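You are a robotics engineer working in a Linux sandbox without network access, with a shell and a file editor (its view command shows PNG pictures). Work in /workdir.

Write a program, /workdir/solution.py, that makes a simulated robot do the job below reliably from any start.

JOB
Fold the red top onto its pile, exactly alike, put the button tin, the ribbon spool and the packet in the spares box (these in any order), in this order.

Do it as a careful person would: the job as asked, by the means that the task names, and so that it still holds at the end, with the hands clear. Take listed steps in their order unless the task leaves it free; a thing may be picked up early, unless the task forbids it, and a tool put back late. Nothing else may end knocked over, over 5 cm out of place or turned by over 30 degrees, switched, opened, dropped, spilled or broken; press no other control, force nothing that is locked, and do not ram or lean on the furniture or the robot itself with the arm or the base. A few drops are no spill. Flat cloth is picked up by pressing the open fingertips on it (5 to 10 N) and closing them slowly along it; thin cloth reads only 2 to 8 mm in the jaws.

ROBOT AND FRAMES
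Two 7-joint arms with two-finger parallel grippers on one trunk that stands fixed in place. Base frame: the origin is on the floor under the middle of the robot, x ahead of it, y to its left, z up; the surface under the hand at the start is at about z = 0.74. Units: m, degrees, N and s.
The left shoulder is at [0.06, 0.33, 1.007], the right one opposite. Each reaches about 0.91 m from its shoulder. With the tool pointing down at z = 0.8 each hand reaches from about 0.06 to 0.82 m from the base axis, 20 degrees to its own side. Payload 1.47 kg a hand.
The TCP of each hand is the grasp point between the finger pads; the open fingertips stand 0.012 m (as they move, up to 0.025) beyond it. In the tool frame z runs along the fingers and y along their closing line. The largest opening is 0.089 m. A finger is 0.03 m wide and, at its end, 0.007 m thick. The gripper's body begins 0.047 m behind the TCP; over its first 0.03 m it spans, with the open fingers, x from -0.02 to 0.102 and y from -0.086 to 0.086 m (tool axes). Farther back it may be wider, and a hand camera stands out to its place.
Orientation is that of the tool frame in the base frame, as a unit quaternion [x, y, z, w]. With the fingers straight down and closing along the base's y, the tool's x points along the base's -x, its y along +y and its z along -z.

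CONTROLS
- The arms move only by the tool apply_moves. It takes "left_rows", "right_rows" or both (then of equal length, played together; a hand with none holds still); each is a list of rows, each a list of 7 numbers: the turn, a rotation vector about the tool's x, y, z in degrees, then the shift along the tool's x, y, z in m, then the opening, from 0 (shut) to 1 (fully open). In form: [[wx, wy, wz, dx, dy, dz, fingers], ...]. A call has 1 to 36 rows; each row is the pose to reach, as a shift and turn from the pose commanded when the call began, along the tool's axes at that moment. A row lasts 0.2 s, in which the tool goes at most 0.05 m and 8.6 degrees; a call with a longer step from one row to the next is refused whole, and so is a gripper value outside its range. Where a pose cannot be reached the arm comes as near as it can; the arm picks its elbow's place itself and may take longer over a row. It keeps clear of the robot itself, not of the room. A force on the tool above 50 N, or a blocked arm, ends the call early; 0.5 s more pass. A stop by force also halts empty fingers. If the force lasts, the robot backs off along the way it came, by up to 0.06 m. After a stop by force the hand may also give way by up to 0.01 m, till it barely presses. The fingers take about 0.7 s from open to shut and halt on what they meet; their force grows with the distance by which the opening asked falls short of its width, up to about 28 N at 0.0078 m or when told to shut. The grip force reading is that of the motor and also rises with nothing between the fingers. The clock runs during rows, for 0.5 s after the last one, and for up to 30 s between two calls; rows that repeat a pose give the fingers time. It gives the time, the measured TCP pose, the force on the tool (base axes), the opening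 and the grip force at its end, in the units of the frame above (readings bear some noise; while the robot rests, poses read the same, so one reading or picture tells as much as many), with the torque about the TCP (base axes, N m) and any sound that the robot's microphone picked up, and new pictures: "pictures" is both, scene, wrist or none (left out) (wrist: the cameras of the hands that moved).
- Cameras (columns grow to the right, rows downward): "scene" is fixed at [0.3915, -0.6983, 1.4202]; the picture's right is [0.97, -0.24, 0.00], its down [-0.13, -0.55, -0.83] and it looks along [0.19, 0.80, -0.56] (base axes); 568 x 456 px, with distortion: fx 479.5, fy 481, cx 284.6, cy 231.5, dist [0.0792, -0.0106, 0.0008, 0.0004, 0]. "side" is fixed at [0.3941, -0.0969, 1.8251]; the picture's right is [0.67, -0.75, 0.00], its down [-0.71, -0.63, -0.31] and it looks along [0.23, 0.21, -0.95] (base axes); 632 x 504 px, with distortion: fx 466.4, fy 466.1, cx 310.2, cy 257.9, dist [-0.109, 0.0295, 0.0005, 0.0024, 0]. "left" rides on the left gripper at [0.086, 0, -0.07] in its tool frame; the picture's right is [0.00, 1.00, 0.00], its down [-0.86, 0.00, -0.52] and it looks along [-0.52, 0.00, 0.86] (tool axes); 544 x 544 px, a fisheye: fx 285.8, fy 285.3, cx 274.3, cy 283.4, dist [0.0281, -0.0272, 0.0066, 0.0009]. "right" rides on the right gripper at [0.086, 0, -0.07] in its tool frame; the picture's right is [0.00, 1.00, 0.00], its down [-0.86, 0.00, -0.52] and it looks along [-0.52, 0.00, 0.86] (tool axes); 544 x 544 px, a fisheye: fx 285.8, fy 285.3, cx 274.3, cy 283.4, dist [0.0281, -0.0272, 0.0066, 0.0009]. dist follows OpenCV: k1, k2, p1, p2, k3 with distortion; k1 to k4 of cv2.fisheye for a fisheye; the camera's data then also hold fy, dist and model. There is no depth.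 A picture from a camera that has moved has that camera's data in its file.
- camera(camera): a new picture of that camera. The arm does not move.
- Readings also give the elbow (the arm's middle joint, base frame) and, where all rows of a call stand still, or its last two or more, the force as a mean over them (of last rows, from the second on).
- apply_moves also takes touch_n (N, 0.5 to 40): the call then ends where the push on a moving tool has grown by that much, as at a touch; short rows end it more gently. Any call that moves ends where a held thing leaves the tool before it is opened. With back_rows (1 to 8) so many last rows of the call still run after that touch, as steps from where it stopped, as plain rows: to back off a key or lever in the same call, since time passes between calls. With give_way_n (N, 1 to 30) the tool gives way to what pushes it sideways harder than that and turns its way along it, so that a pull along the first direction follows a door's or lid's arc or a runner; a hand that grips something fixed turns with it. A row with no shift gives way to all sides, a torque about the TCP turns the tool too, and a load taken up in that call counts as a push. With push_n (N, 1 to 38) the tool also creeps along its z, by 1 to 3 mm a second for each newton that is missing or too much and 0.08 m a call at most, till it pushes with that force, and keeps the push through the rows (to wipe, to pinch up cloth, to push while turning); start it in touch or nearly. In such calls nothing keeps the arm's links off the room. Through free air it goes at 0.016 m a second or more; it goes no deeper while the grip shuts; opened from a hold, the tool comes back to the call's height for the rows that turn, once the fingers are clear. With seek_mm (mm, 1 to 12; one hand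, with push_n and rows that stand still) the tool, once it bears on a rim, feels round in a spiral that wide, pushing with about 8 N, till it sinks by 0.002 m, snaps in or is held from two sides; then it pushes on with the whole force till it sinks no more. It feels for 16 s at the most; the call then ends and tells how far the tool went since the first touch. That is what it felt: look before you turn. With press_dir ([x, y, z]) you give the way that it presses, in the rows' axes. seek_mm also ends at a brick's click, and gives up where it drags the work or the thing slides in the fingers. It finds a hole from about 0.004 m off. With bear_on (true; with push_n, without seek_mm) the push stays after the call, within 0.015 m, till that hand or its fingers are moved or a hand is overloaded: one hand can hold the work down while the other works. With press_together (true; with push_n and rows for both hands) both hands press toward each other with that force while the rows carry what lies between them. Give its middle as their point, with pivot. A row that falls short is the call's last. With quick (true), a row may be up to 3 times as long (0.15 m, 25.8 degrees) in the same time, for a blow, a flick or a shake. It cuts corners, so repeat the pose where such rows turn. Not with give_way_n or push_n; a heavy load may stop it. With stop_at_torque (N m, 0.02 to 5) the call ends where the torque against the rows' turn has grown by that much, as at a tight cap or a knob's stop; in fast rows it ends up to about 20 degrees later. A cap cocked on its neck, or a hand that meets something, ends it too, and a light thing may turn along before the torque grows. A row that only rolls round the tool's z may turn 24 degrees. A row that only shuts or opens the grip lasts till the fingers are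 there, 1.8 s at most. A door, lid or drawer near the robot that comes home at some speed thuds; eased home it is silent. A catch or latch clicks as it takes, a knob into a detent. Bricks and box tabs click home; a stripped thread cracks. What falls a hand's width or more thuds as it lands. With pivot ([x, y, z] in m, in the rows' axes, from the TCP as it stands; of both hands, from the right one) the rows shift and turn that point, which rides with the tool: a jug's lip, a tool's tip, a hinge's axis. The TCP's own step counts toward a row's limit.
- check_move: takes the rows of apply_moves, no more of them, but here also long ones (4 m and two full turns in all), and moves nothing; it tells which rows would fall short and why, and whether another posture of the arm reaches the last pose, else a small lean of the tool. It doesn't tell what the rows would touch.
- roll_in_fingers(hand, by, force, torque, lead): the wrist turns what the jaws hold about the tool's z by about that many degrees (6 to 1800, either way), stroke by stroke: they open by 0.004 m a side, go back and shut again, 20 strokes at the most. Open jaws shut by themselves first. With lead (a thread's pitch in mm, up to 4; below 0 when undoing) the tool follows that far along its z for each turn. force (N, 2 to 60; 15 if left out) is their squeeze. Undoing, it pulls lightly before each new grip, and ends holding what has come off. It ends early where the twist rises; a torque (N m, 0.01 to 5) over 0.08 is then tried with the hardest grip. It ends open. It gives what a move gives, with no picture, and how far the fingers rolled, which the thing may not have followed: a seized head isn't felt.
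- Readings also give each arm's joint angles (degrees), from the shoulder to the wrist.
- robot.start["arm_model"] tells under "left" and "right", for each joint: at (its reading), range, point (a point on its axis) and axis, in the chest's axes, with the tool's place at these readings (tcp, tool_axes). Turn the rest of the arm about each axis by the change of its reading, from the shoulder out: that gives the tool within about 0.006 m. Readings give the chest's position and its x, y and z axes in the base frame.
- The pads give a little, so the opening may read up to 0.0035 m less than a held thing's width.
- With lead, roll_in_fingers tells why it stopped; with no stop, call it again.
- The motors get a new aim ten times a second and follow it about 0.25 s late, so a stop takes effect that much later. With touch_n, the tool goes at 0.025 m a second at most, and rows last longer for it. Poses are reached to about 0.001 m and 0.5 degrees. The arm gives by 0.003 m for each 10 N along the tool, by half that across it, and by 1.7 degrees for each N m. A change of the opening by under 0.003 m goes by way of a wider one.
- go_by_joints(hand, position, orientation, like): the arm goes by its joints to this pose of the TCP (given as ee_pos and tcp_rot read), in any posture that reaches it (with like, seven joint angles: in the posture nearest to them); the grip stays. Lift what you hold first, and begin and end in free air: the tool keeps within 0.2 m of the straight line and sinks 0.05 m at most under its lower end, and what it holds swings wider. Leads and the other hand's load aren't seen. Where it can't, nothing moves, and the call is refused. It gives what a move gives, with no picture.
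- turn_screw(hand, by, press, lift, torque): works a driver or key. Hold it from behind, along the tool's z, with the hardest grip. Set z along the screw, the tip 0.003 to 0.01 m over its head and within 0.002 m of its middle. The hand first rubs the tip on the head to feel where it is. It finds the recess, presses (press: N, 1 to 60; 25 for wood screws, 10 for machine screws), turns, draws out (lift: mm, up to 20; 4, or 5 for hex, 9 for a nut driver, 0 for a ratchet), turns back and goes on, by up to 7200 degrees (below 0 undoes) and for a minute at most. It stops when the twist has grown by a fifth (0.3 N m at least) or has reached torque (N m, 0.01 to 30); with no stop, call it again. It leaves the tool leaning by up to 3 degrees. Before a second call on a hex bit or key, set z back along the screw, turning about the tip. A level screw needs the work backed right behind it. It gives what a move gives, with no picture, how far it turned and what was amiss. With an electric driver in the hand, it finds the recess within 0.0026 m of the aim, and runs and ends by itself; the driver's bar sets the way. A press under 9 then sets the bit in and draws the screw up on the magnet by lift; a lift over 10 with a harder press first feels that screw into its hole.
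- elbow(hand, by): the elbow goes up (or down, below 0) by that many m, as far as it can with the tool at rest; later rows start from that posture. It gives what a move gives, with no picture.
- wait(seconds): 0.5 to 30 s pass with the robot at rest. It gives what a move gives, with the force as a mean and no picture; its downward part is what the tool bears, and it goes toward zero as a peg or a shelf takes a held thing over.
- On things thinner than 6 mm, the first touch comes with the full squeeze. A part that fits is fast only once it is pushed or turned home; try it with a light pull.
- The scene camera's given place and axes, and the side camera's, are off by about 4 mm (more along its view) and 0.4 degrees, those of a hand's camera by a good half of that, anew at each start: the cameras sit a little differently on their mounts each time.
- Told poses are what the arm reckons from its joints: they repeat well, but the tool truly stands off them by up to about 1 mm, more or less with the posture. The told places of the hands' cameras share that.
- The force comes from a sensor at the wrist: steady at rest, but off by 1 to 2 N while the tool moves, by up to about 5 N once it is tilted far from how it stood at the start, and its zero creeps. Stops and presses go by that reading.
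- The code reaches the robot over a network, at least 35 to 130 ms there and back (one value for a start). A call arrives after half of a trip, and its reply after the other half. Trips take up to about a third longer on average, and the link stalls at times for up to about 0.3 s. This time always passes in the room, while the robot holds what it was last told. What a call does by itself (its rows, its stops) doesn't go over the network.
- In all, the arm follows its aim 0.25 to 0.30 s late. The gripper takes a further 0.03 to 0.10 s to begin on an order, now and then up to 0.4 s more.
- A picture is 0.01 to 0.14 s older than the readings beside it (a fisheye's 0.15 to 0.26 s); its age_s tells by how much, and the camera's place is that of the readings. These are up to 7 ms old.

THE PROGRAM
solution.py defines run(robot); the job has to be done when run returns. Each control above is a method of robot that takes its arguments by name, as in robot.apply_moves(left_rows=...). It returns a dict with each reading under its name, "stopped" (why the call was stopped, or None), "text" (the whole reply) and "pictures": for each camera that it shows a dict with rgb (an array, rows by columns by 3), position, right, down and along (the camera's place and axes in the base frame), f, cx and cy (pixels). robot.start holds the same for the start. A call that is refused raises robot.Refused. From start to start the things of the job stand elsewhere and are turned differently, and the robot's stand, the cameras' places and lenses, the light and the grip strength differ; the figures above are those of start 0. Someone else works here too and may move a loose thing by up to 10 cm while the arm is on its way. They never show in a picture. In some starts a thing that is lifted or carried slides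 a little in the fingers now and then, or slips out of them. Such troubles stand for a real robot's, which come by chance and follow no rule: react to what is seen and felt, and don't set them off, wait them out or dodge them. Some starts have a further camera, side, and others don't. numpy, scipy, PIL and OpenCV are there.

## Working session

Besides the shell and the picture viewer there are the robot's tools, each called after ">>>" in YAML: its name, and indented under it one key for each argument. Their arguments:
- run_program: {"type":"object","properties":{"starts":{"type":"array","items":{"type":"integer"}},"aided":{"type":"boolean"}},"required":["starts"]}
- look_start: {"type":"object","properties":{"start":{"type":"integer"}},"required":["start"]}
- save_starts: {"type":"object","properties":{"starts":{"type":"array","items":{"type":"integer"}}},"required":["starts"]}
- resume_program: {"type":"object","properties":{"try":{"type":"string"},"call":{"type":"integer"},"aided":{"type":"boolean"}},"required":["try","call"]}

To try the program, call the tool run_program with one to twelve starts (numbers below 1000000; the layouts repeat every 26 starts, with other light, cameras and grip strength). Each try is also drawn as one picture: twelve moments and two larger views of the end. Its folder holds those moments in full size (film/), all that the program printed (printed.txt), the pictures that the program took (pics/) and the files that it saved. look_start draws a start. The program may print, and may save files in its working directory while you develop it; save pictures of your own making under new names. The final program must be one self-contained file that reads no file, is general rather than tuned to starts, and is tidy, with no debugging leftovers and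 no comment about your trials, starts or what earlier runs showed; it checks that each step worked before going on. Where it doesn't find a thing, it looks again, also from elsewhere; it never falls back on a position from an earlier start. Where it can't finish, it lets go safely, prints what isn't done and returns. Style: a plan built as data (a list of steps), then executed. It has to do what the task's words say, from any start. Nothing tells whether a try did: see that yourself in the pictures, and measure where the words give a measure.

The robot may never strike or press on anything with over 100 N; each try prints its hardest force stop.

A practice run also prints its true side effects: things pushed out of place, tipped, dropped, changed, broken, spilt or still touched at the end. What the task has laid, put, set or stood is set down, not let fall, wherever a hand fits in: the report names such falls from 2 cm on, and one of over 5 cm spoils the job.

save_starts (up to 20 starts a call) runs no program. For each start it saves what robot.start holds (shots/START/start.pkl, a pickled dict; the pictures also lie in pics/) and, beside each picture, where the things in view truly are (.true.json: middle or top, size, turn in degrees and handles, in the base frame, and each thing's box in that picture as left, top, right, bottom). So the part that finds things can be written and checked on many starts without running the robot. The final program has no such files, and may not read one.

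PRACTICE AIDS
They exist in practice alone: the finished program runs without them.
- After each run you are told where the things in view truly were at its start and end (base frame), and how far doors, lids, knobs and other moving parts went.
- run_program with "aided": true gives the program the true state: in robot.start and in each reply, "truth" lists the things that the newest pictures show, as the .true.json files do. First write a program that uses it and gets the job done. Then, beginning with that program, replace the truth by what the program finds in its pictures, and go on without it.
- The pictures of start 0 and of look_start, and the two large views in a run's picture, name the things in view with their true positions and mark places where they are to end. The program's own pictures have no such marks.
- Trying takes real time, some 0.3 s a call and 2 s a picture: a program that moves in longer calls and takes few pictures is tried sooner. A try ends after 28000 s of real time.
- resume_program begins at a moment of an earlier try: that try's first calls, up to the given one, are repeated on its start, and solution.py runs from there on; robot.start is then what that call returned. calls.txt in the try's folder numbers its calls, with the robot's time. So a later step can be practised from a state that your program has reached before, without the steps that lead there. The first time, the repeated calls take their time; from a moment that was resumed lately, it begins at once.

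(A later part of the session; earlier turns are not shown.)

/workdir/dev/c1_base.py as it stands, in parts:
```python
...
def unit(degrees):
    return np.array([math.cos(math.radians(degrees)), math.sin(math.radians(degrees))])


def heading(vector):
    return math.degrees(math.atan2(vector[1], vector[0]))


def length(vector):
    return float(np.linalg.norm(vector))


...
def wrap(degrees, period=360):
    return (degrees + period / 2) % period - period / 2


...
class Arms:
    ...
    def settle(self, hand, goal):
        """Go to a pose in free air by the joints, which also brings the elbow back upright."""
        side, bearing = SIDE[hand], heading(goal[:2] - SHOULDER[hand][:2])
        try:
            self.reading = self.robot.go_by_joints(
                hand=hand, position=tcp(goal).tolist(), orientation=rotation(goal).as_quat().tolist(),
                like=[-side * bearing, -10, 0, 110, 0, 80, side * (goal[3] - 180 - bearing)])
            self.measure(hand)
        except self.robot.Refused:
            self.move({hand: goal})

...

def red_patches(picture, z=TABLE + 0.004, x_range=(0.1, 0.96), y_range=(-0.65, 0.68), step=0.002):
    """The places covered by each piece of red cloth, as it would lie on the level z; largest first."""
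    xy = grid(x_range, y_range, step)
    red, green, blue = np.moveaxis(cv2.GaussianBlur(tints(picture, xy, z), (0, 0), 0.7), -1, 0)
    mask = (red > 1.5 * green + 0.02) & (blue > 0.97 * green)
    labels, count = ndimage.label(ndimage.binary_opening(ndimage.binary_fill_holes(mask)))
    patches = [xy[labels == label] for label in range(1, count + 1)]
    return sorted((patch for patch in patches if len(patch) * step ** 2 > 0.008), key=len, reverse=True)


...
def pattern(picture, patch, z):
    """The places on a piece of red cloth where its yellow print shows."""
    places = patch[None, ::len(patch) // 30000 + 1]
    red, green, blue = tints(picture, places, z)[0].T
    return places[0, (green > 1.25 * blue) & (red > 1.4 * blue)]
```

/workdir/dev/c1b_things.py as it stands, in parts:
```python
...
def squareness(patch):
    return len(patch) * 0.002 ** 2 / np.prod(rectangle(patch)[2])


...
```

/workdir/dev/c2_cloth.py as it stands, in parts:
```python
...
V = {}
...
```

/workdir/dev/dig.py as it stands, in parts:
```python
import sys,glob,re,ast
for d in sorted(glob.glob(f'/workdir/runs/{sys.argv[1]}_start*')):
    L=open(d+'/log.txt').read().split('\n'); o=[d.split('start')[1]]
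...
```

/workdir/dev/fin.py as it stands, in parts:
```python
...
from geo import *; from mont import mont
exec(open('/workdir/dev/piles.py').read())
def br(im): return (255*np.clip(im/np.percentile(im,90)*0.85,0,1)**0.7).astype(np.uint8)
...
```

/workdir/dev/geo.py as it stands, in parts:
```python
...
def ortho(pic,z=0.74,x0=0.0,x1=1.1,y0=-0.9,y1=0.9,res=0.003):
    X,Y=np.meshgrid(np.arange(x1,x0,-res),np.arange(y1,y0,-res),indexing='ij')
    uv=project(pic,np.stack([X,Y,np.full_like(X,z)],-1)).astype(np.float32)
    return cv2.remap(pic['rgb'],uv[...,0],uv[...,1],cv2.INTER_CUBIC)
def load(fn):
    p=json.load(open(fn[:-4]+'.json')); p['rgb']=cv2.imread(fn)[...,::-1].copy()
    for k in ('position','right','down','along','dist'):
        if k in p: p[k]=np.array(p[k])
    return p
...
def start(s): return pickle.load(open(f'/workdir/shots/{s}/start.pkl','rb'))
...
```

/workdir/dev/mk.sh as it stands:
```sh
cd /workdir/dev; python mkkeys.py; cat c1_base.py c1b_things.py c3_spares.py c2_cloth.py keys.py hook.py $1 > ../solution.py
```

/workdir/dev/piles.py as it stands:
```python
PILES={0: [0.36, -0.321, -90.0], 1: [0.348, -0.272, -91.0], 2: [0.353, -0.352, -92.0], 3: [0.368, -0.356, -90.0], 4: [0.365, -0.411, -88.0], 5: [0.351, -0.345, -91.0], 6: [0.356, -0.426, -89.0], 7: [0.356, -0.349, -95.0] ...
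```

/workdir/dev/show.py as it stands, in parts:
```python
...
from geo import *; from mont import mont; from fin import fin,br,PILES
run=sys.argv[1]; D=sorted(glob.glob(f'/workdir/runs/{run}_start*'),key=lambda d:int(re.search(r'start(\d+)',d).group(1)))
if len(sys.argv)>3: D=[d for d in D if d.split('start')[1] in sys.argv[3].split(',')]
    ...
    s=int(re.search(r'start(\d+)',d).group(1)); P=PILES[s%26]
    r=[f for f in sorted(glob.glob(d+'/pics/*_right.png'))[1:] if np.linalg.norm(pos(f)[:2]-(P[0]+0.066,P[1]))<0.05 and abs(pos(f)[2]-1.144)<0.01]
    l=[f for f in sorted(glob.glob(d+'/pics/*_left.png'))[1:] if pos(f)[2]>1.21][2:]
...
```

```bash
cd /workdir/dev; cat > hem.py <<'E'
"""hem.py RUN s:idx ... : close crops around the far end of the cloth"""
import sys,os
from geo import *; from mont import mont; from fin import br
G={}; exec(open('c1_base.py').read(),G)
A=[];L=[]; w=int(os.environ.get('W',450))
for a in sys.argv[2:]:
    s,i=a.split(':'); p=load(f'/workdir/runs/{sys.argv[1]}_start{s}/pics/{int(i):03d}_left.png')
    P=max(G['red_patches'](p),key=lambda q:q[:,1].mean()); c=P[P[:,0]>P[:,0].max()-0.13].mean(0)
    A.append(br(ortho(p,z=0.748,x0=c[0]-0.1,x1=c[0]+0.11,y0=c[1]-0.21,y1=c[1]+0.21,res=0.42/w)[...,::-1])); L.append(a)
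h=min(a.shape[0] for a in A); A=[np.ascontiguousarray(a[:h,:w]) for a in A]
for a,l in zip(A,L): cv2.putText(a,l,(2,14),0,0.5,(255,0,0))
n=1800//w; A+=[A[0]*0]*(-len(A)%n)
cv2.imwrite('a.png',np.vstack([np.hstack(A[i:i+n]) for i in range(0,len(A),n)]))
E
python hem.py 023 28:73 29:72 30:76 32:55 34:121 36:68 41:56 45:52 31:55 31:62 37:88 37:93 38:76 38:82 40:73 40:79
```

```text
(no output)
```

View /workdir/dev/a.png

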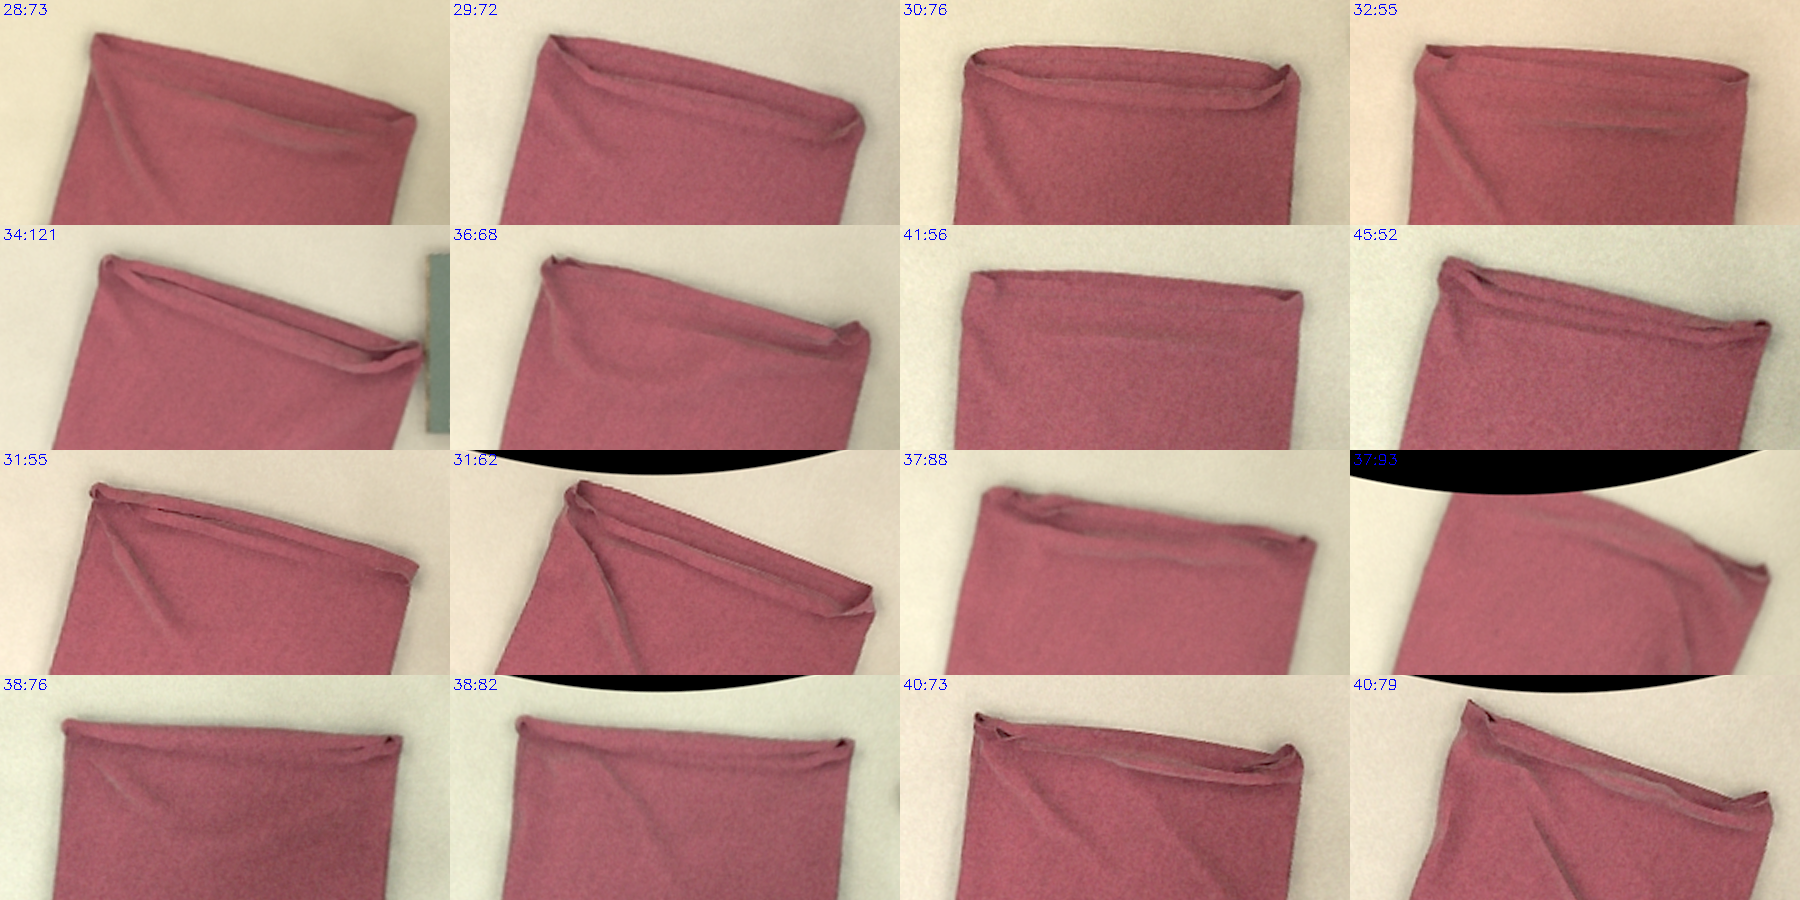

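```bash
cd /workdir/dev; W=300 python show.py 023 E,S 28,29,30,31,32,34,37,41,45; for s in 28 29 30 31 32 34 37 41 45; do echo $s $(grep -E "^\[release" ../runs/023_start$s/log.txt | tail -1 | cut -c18-) $(tail -1 ../runs/023_start$s/log.txt | grep -oE "open.*") $(grep pile ../runs/023_start$s/log.txt | cut -d' ' -f3-); done; ls ../runs/023_start28; cat ../shots/2/pics/*scene.true.json | head -c 1500
```

```text
28 0 l:[0.28,-0.285,0.818] y270 l[0,-12] Fz8 w7.6 j24 r:[0.28,-0.413,0.818] y90 l[0,12] Fz13 w8.8 j-64 open 0.25 z 0.854 [0.353, -0.349] 0.0 [0.218, 0.182] 0.8 0.791
29 6 l:[0.295,-0.283,0.822] y270 l[0,-12] Fz7 w7.2 j22 r:[0.295,-0.423,0.822] y90 l[0,12] Fz4 w7.7 j-65 open 0.27 z 0.853 [0.368, -0.353] 0.0 [0.216, 0.182] 0.804 0.828
30 3 l:[0.295,-0.333,0.824] y272 l[0,-12] Fz4 w7.8 j4 r:[0.301,-0.485,0.824] y92 l[0,12] Fz2 w8.1 j-40 open 0.28 z 0.852 [0.368, -0.406] 2.386 [0.217, 0.183] 0.806 0.864
31 0 l:[0.28,-0.275,0.824] y270 l[0,-12] Fz6 w7.2 j27 r:[0.28,-0.413,0.824] y90 l[0,12] Fz9 w9.6 j-53 open 0.27 z 0.848 [0.353, -0.344] 0.0 [0.218, 0.18] 0.806 0.827
32 7 l:[0.287,-0.354,0.812] y271 l[0,-12] Fz15 w8.7 j18 r:[0.29,-0.495,0.812] y91 l[0,12] Fz16 w8.4 j-44 open 0.28 z 0.856 [0.354, -0.423] 1.169 [0.222, 0.188] 0.794 0.859
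34 6 l:[0.285,-0.133,0.824] y271 l[0,-12] Fz4 w8.0 j32 r:[0.288,-0.268,0.824] y91 l[0,12] Fz6 w7.6 j-46 open 0.28 z 0.851 [0.36, -0.199] 1.193 [0.217, 0.183] 0.806 0.903
37 3 l:[0.392,-0.234,0.82] y272 l[0,-12] Fz7 w7.2 j4 r:[0.398,-0.378,0.82] y92 l[0,12] Fz4 w8.4 j-42 open 0.28 z 0.851 [0.467, -0.303] 2.291 [0.217, 0.182] 0.802 0.919
41 4 l:[0.346,-0.299,0.82] y267 l[-1,-12] Fz10 w8.0 j21 r:[0.337,-0.445,0.82] y87 l[1,12] Fz7 w8.4 j-48 open 0.27 z 0.851 [0.41, -0.376] -3.366 [0.219, 0.182] 0.802 0.856
45 8 l:[0.29,-0.263,0.82] y273 l[1,-12] Fz4 w7.6 j24 r:[0.298,-0.412,0.82] y93 l[-1,12] Fz8 w9.2 j-62 open 0.29 z 0.85 [0.366, -0.334] 2.862 [0.217, 0.181] 0.802 0.828
calls.txt
film
film.png
log.txt
pics
printed.txt
solution.py
{"time_s": 0.0, "things": [{"name": "red top", "centre": [0.399, 0.162, 0.772], "corners": [[0.525, 0.179, 0.748], [0.466, 0.247, 0.742], [0.285, 0.118, 0.743], [0.324, 0.077, 0.744]], "top_z": 0.851, "own_corners": [[0.384, 0.084, 0.741], [0.393, 0.156, 0.741], [0.506, 0.186, 0.741], [0.311, 0.128, 0.741]], "lies_open": 0.2, "neck": [0.441, 0.238, 0.745], "box": [300, 282, 423, 366]}, {"name": "button tin", "centre": [0.512, -0.096, 0.756], "size": [0.04, 0.04, 0.021], "yaw": 56.0, "tilt": 17, "foot_top_z": [0.738, 0.773], "box": [313, 221, 331, 240]}, {"name": "spares box", "top": [0.61, -0.34, 0.753], "size": [0.132, 0.132], "yaw": -90.0}, {"name": "ribbon spool", "centre": [0.675, -0.186, 0.761], "size": [0.044, 0.044, 0.024], "yaw": -38.0, "tilt": 0, "foot_top_z": [0.749, 0.773], "box": [254, 189, 272, 207]}, {"name": "packet", "centre": [0.596, -0.166, 0.759], "size": [0.055, 0.035, 0.02], "yaw": -106.0, "tilt": 0, "foot_top_z": [0.749, 0.769], "box": [281, 196, 303, 218]}, {"name": "folded red top", "centre": [0.353, -0.352, 0.801], "size":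 [0.189, 0.229, 0.021], "yaw": -92.0, "tilt": 0, "foot_top_z": [0.791, 0.811], "box": [350, 142, 437, 186]}, {"name": "folded red top", "centre": [0.359, -0.347, 0.78], "size": [0.189, 0.229, 0.021], "yaw": -90.0, "tilt": 0, "foot_top_z": [0.767, 0.792], "box": [349, 155, 435, 193]}, {"name": "folded red top", "centre": [0.353, -0.356, 0.759], "size": [0.189, 0.229, 0.021], "yaw": -93.0, "tilt": 0, "foot_top_z": [0.747, 0.771], "box"
```

View /workdir/dev/a.png

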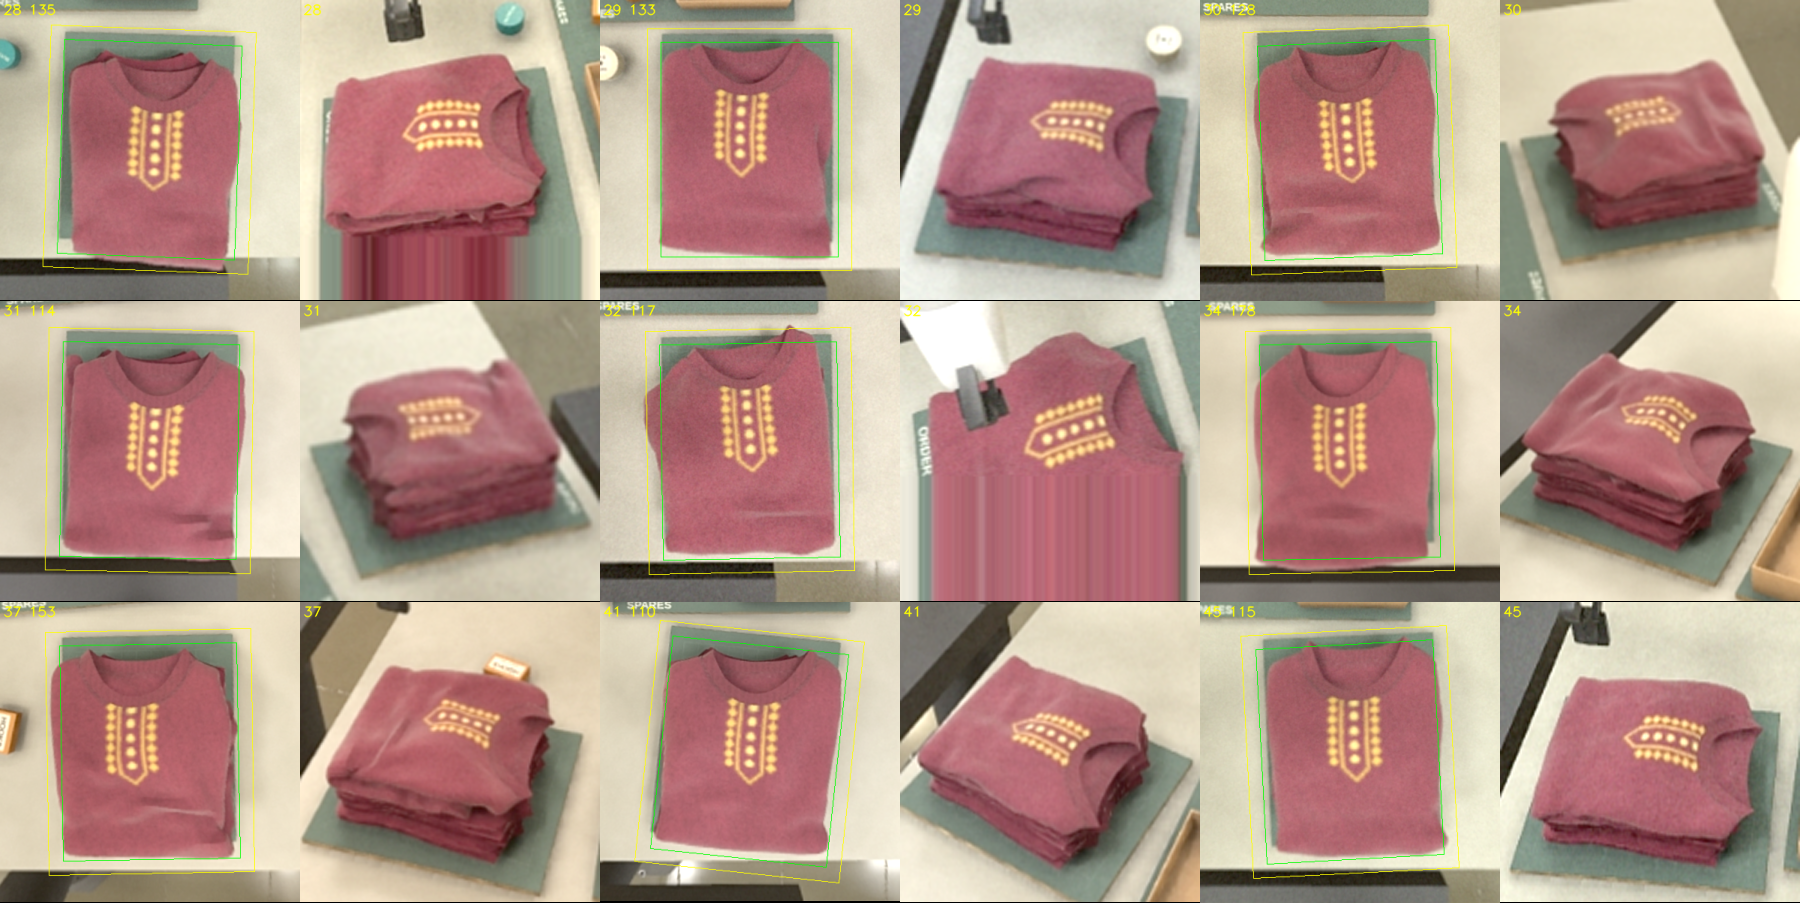

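```bash
cd /workdir/dev; for s in 28 29 30 31 32 34 36 37 38 41 45; do echo $s $(grep -oE " z [0-9.]+$" ../runs/023_start$s/log.txt | awk '{printf "%.0f ", ($2-0.74)*1000}'); done; python - <<'E'
import json,glob
for f in sorted(glob.glob('/workdir/runs/023_start41/film/*'))[:30]: print(f.split('/')[-1],end=' ')
E
```

```text
28 110 413 38 37 37 37 36 36 37 48 333 114
29 110 408 32 27 27 29 36 36 32 51 336 113
30 110 414 34 24 24 28 34 33 53 337 112
31 110 411 30 30 28 29 36 36 34 47 334 108
32 110 413 31 34 29 36 55 55 55 60 322 116
34 110 413 38 34 28 30 36 36 36 51 335 111
36 110 412 27 34 31 32 42 41
37 110 412 34 34 27 24 37 38 38 38 49 335 111
38 110 412 37 25 25 24 35 34 34
41 110 413 35 28 23 28 32 30 44 332 111
45 110 422 36 24 25 32 38 37 36 49 330 110
00_0s.png 01_12s.png 02_32s.png 03_44s.png 04_66s.png 05_83s.png 06_102s.png 07_117s.png 08_141s.png 09_161s.png 10_183s.png 11_188s.png 
```

View /workdir/runs/023_start41/film.png

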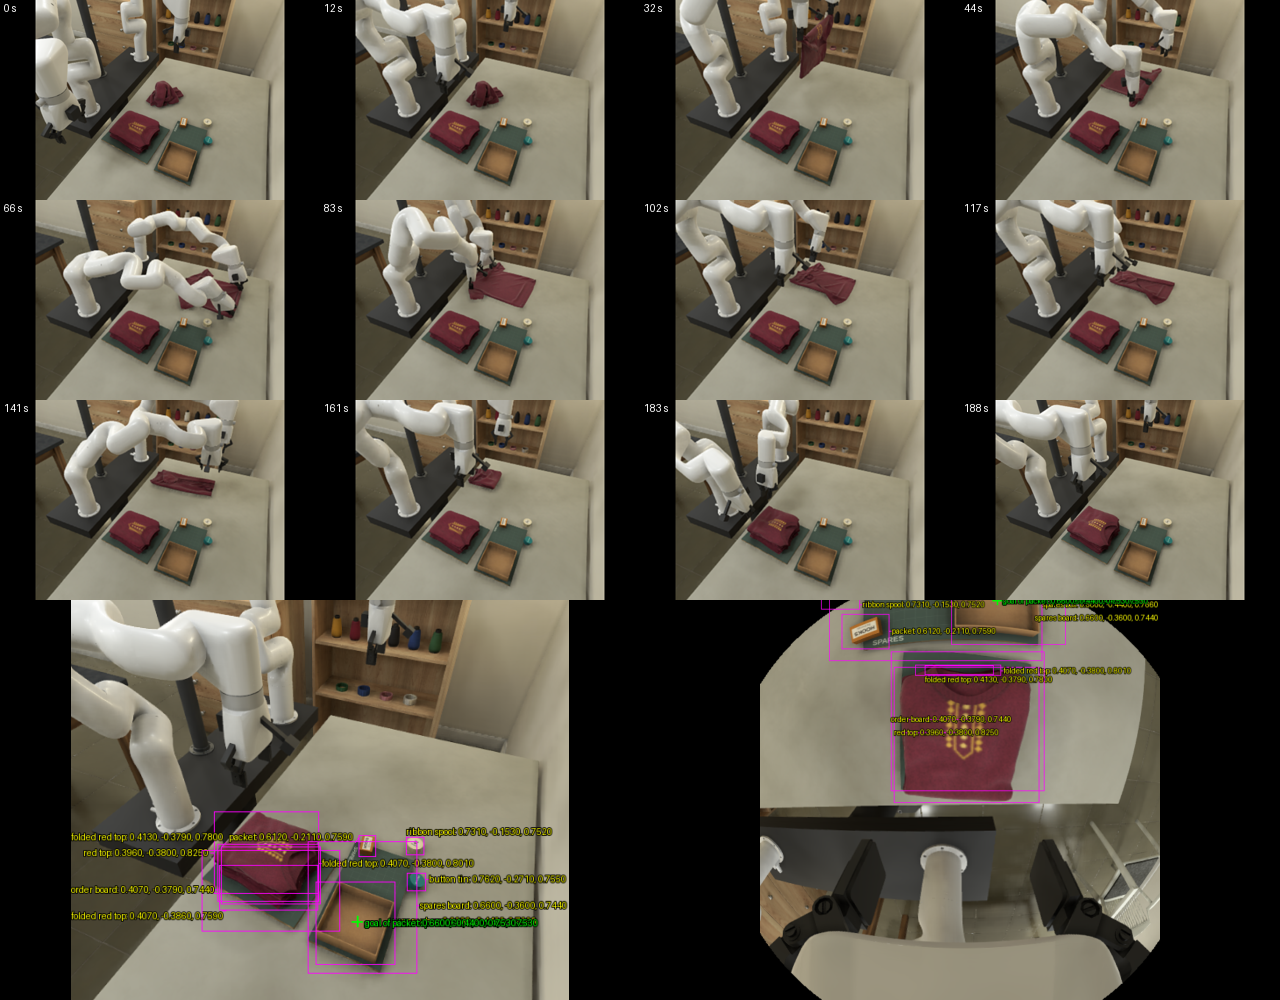

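```bash
cd /workdir/dev; cat > t_on.py <<'E'
import sys,re
from geo import *
G={}; exec(open('c1_base.py').read()+open('c1b_things.py').read(),G); globals().update({k:v for k,v in G.items() if k not in('project',)})
exec(open('piles.py').read())
pos=lambda f:np.array(json.load(open(f[:-3]+'json'))['position'])
for d in sorted(glob.glob(f'/workdir/runs/{sys.argv[1]}_start*')):
    s=int(re.search(r'start(\d+)',d).group(1)); P=PILES[s%26]; R=sorted(glob.glob(d+'/pics/*_right.png'))[1:]
    o=[s,'first',[(round(len(q)*4e-6,3),round(squareness(q),2)) for q in red_patches(load(R[0]),0.8)]]
    r=[f for f in R if np.linalg.norm(pos(f)[:2]-(P[0]+0.066,P[1]))<0.05 and abs(pos(f)[2]-1.144)<0.01]
    for f,z in zip((r[0],r[-1])[:len(r)],(0.8,0.822)):
        p=load(f); q=min(red_patches(p,z),key=lambda q:length(q.mean(0)-P[:2])); zz=z+(0.003 if z==0.8 else 0.02)
        pr=pattern(p,q[np.linalg.norm(q-q.mean(0),axis=1)<0.085],zz); w,V=np.linalg.eigh(np.cov(pr.T)); a=P[2]+90
        u,v=(q-P[:2])@unit(a),(q-P[:2])@unit(a+90)
        cuts=np.linspace(-0.085,0.06,12); sl=np.polyfit(cuts,[(v[abs(u-c)<0.003].max()+v[abs(u-c)<0.003].min())/2 for c in cuts],1)[0]
        o+=['| sq%.2f'%squareness(q),'ext',np.round(1000*np.array([u.min(),u.max(),v.min(),v.max()])).astype(int),'sl%.1f'%np.degrees(sl),'print',np.round(1000*np.array([(pr.mean(0)-P[:2])@unit(a),(pr.mean(0)-P[:2])@unit(a+90)])).astype(int),'%.1f'%wrap(heading(V[:,1])-a,180),len(pr)]
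    print(*[str(x).replace('np.float64','') for x in o])
E
python t_on.py 023; python t_on.py 018 | cut -c1-130
```

```text
28 first [(0.035, (0.79)), (0.029, (0.68))] | sq0.93 ext [-108  109  -87   97] sl1.6 print [7 4] -6.6 592 | sq0.90 ext [-125  105  -96   89] sl0.1 print [ 8 -5] 8.2 607
29 first [(0.036, (0.83)), (0.028, (0.7))] | sq0.93 ext [-110  108  -88   94] sl1.2 print [6 4] -6.6 584 | sq0.93 ext [-116  116  -88   96] sl-1.6 print [25 10] 3.6 607
30 first [(0.032, (0.7)), (0.026, (0.73))] | sq0.92 ext [-107  112  -88   97] sl1.1 print [9 4] -6.1 614 | sq0.91 ext [-113  113  -92  102] sl1.5 print [18  2] 8.1 592
31 first [(0.037, (0.83)), (0.028, (0.68))] | sq0.93 ext [-109  110  -91   92] sl1.3 print [8 2] -6.8 607 | sq0.91 ext [-118  108 -101   92] sl-1.9 print [12 -4] -1.9 617
32 first [(0.03, (0.67)), (0.027, (0.71))] | sq0.93 ext [-108  107  -88   95] sl1.9 print [7 3] -5.5 622 | sq0.85 ext [-111  131  -87  112] sl6.5 print [31  2] 8.0 616
34 first [(0.04, (0.9)), (0.029, (0.7))] | sq0.93 ext [-110  109  -88   96] sl1.1 print [7 4] -5.9 649 | sq0.89 ext [-130  113  -90  103] sl-1.0 print [14 11] -0.3 642
36 first [(0.037, (0.83)), (0.025, (0.68))] | sq0.92 ext [-106  110  -90   93] sl1.4 print [9 2] -6.8 587
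37 first [(0.038, (0.92)), (0.028, (0.68))] | sq0.92 ext [-108  109  -88   94] sl1.5 print [7 2] -6.2 650 | sq0.90 ext [-115  107  -93  106] sl2.7 print [16 19] -2.4 610
38 first [(0.031, (0.7)), (0.027, (0.73))] | sq0.93 ext [-107  109  -86   97] sl1.6 print [7 4] -6.3 593
40 first [(0.03, (0.69)), (0.028, (0.69))] | sq0.92 ext [-106  111  -86   97] sl1.1 print [10  5] -5.8 638
41 first [(0.037, (0.86)), (0.026, (0.72))] | sq0.92 ext [-106  112  -84   99] sl1.8 print [10  7] -6.8 575 | sq0.91 ext [-107  114  -93   98] sl1.0 print [18  0] 9.1 568
45 first [(0.037, (0.83)), (0.029, (0.69))] | sq0.93 ext [-108  109  -92   89] sl1.0 print [ 7 -1] -8.5 599 | sq0.92 ext [-112  119  -99   87] sl-0.7 print [21 -5] 3.4 606
28 first [(0.035, (0.78)), (0.029, (0.68))] | sq0.93 ext [-108  109  -87   97] sl2.0 print [8 4] -3.6 594 | sq0.86 ext [-112  139 
29 first [(0.037, (0.84)), (0.027, (0.71))] | sq0.93 ext [-110  108  -88   94] sl0.9 print [5 4] -7.3 577 | sq0.85 ext [-118  138 
30 first [(0.032, (0.71)), (0.026, (0.73))] | sq0.92 ext [-108  112  -87   97] sl1.4 print [9 5] -5.6 638
31 first [(0.038, (0.82)), (0.028, (0.68))] | sq0.93 ext [-109  110  -91   92] sl1.2 print [8 2] -7.6 606
32 first [(0.03, (0.68)), (0.027, (0.7))] | sq0.93 ext [-108  107  -88   95] sl1.7 print [7 3] -5.8 621
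36 first [(0.037, (0.83)), (0.025, (0.68))] | sq0.92 ext [-107  110  -91   92] sl1.5 print [8 1] -6.0 583 | sq0.85 ext [-104  148 
37 first [(0.038, (0.92)), (0.028, (0.69))] | sq0.92 ext [-108  109  -89   94] sl1.6 print [7 2] -6.8 648 | sq0.81 ext [-117  131 
38 first [(0.031, (0.7)), (0.027, (0.72))] | sq0.93 ext [-107  109  -86   97] sl1.8 print [8 4] -6.0 603
39 first [(0.04, (0.9)), (0.028, (0.68))] | sq0.93 ext [-107  113  -85   99] sl1.3 print [10  7] -5.6 621
40 first [(0.03, (0.69)), (0.028, (0.68))] | sq0.92 ext [-106  112  -86   97] sl1.2 print [10  5] -5.0 630
45 first [(0.037, (0.84)), (0.029, (0.69))] | sq0.93 ext [-108  108  -92   89] sl0.8 print [ 7 -1] -5.9 594
50 first [(0.04, (0.89)), (0.032, (0.69))] | sq0.93 ext [-106  114  -92   92] sl1.4 print [11  1] -5.1 634
```

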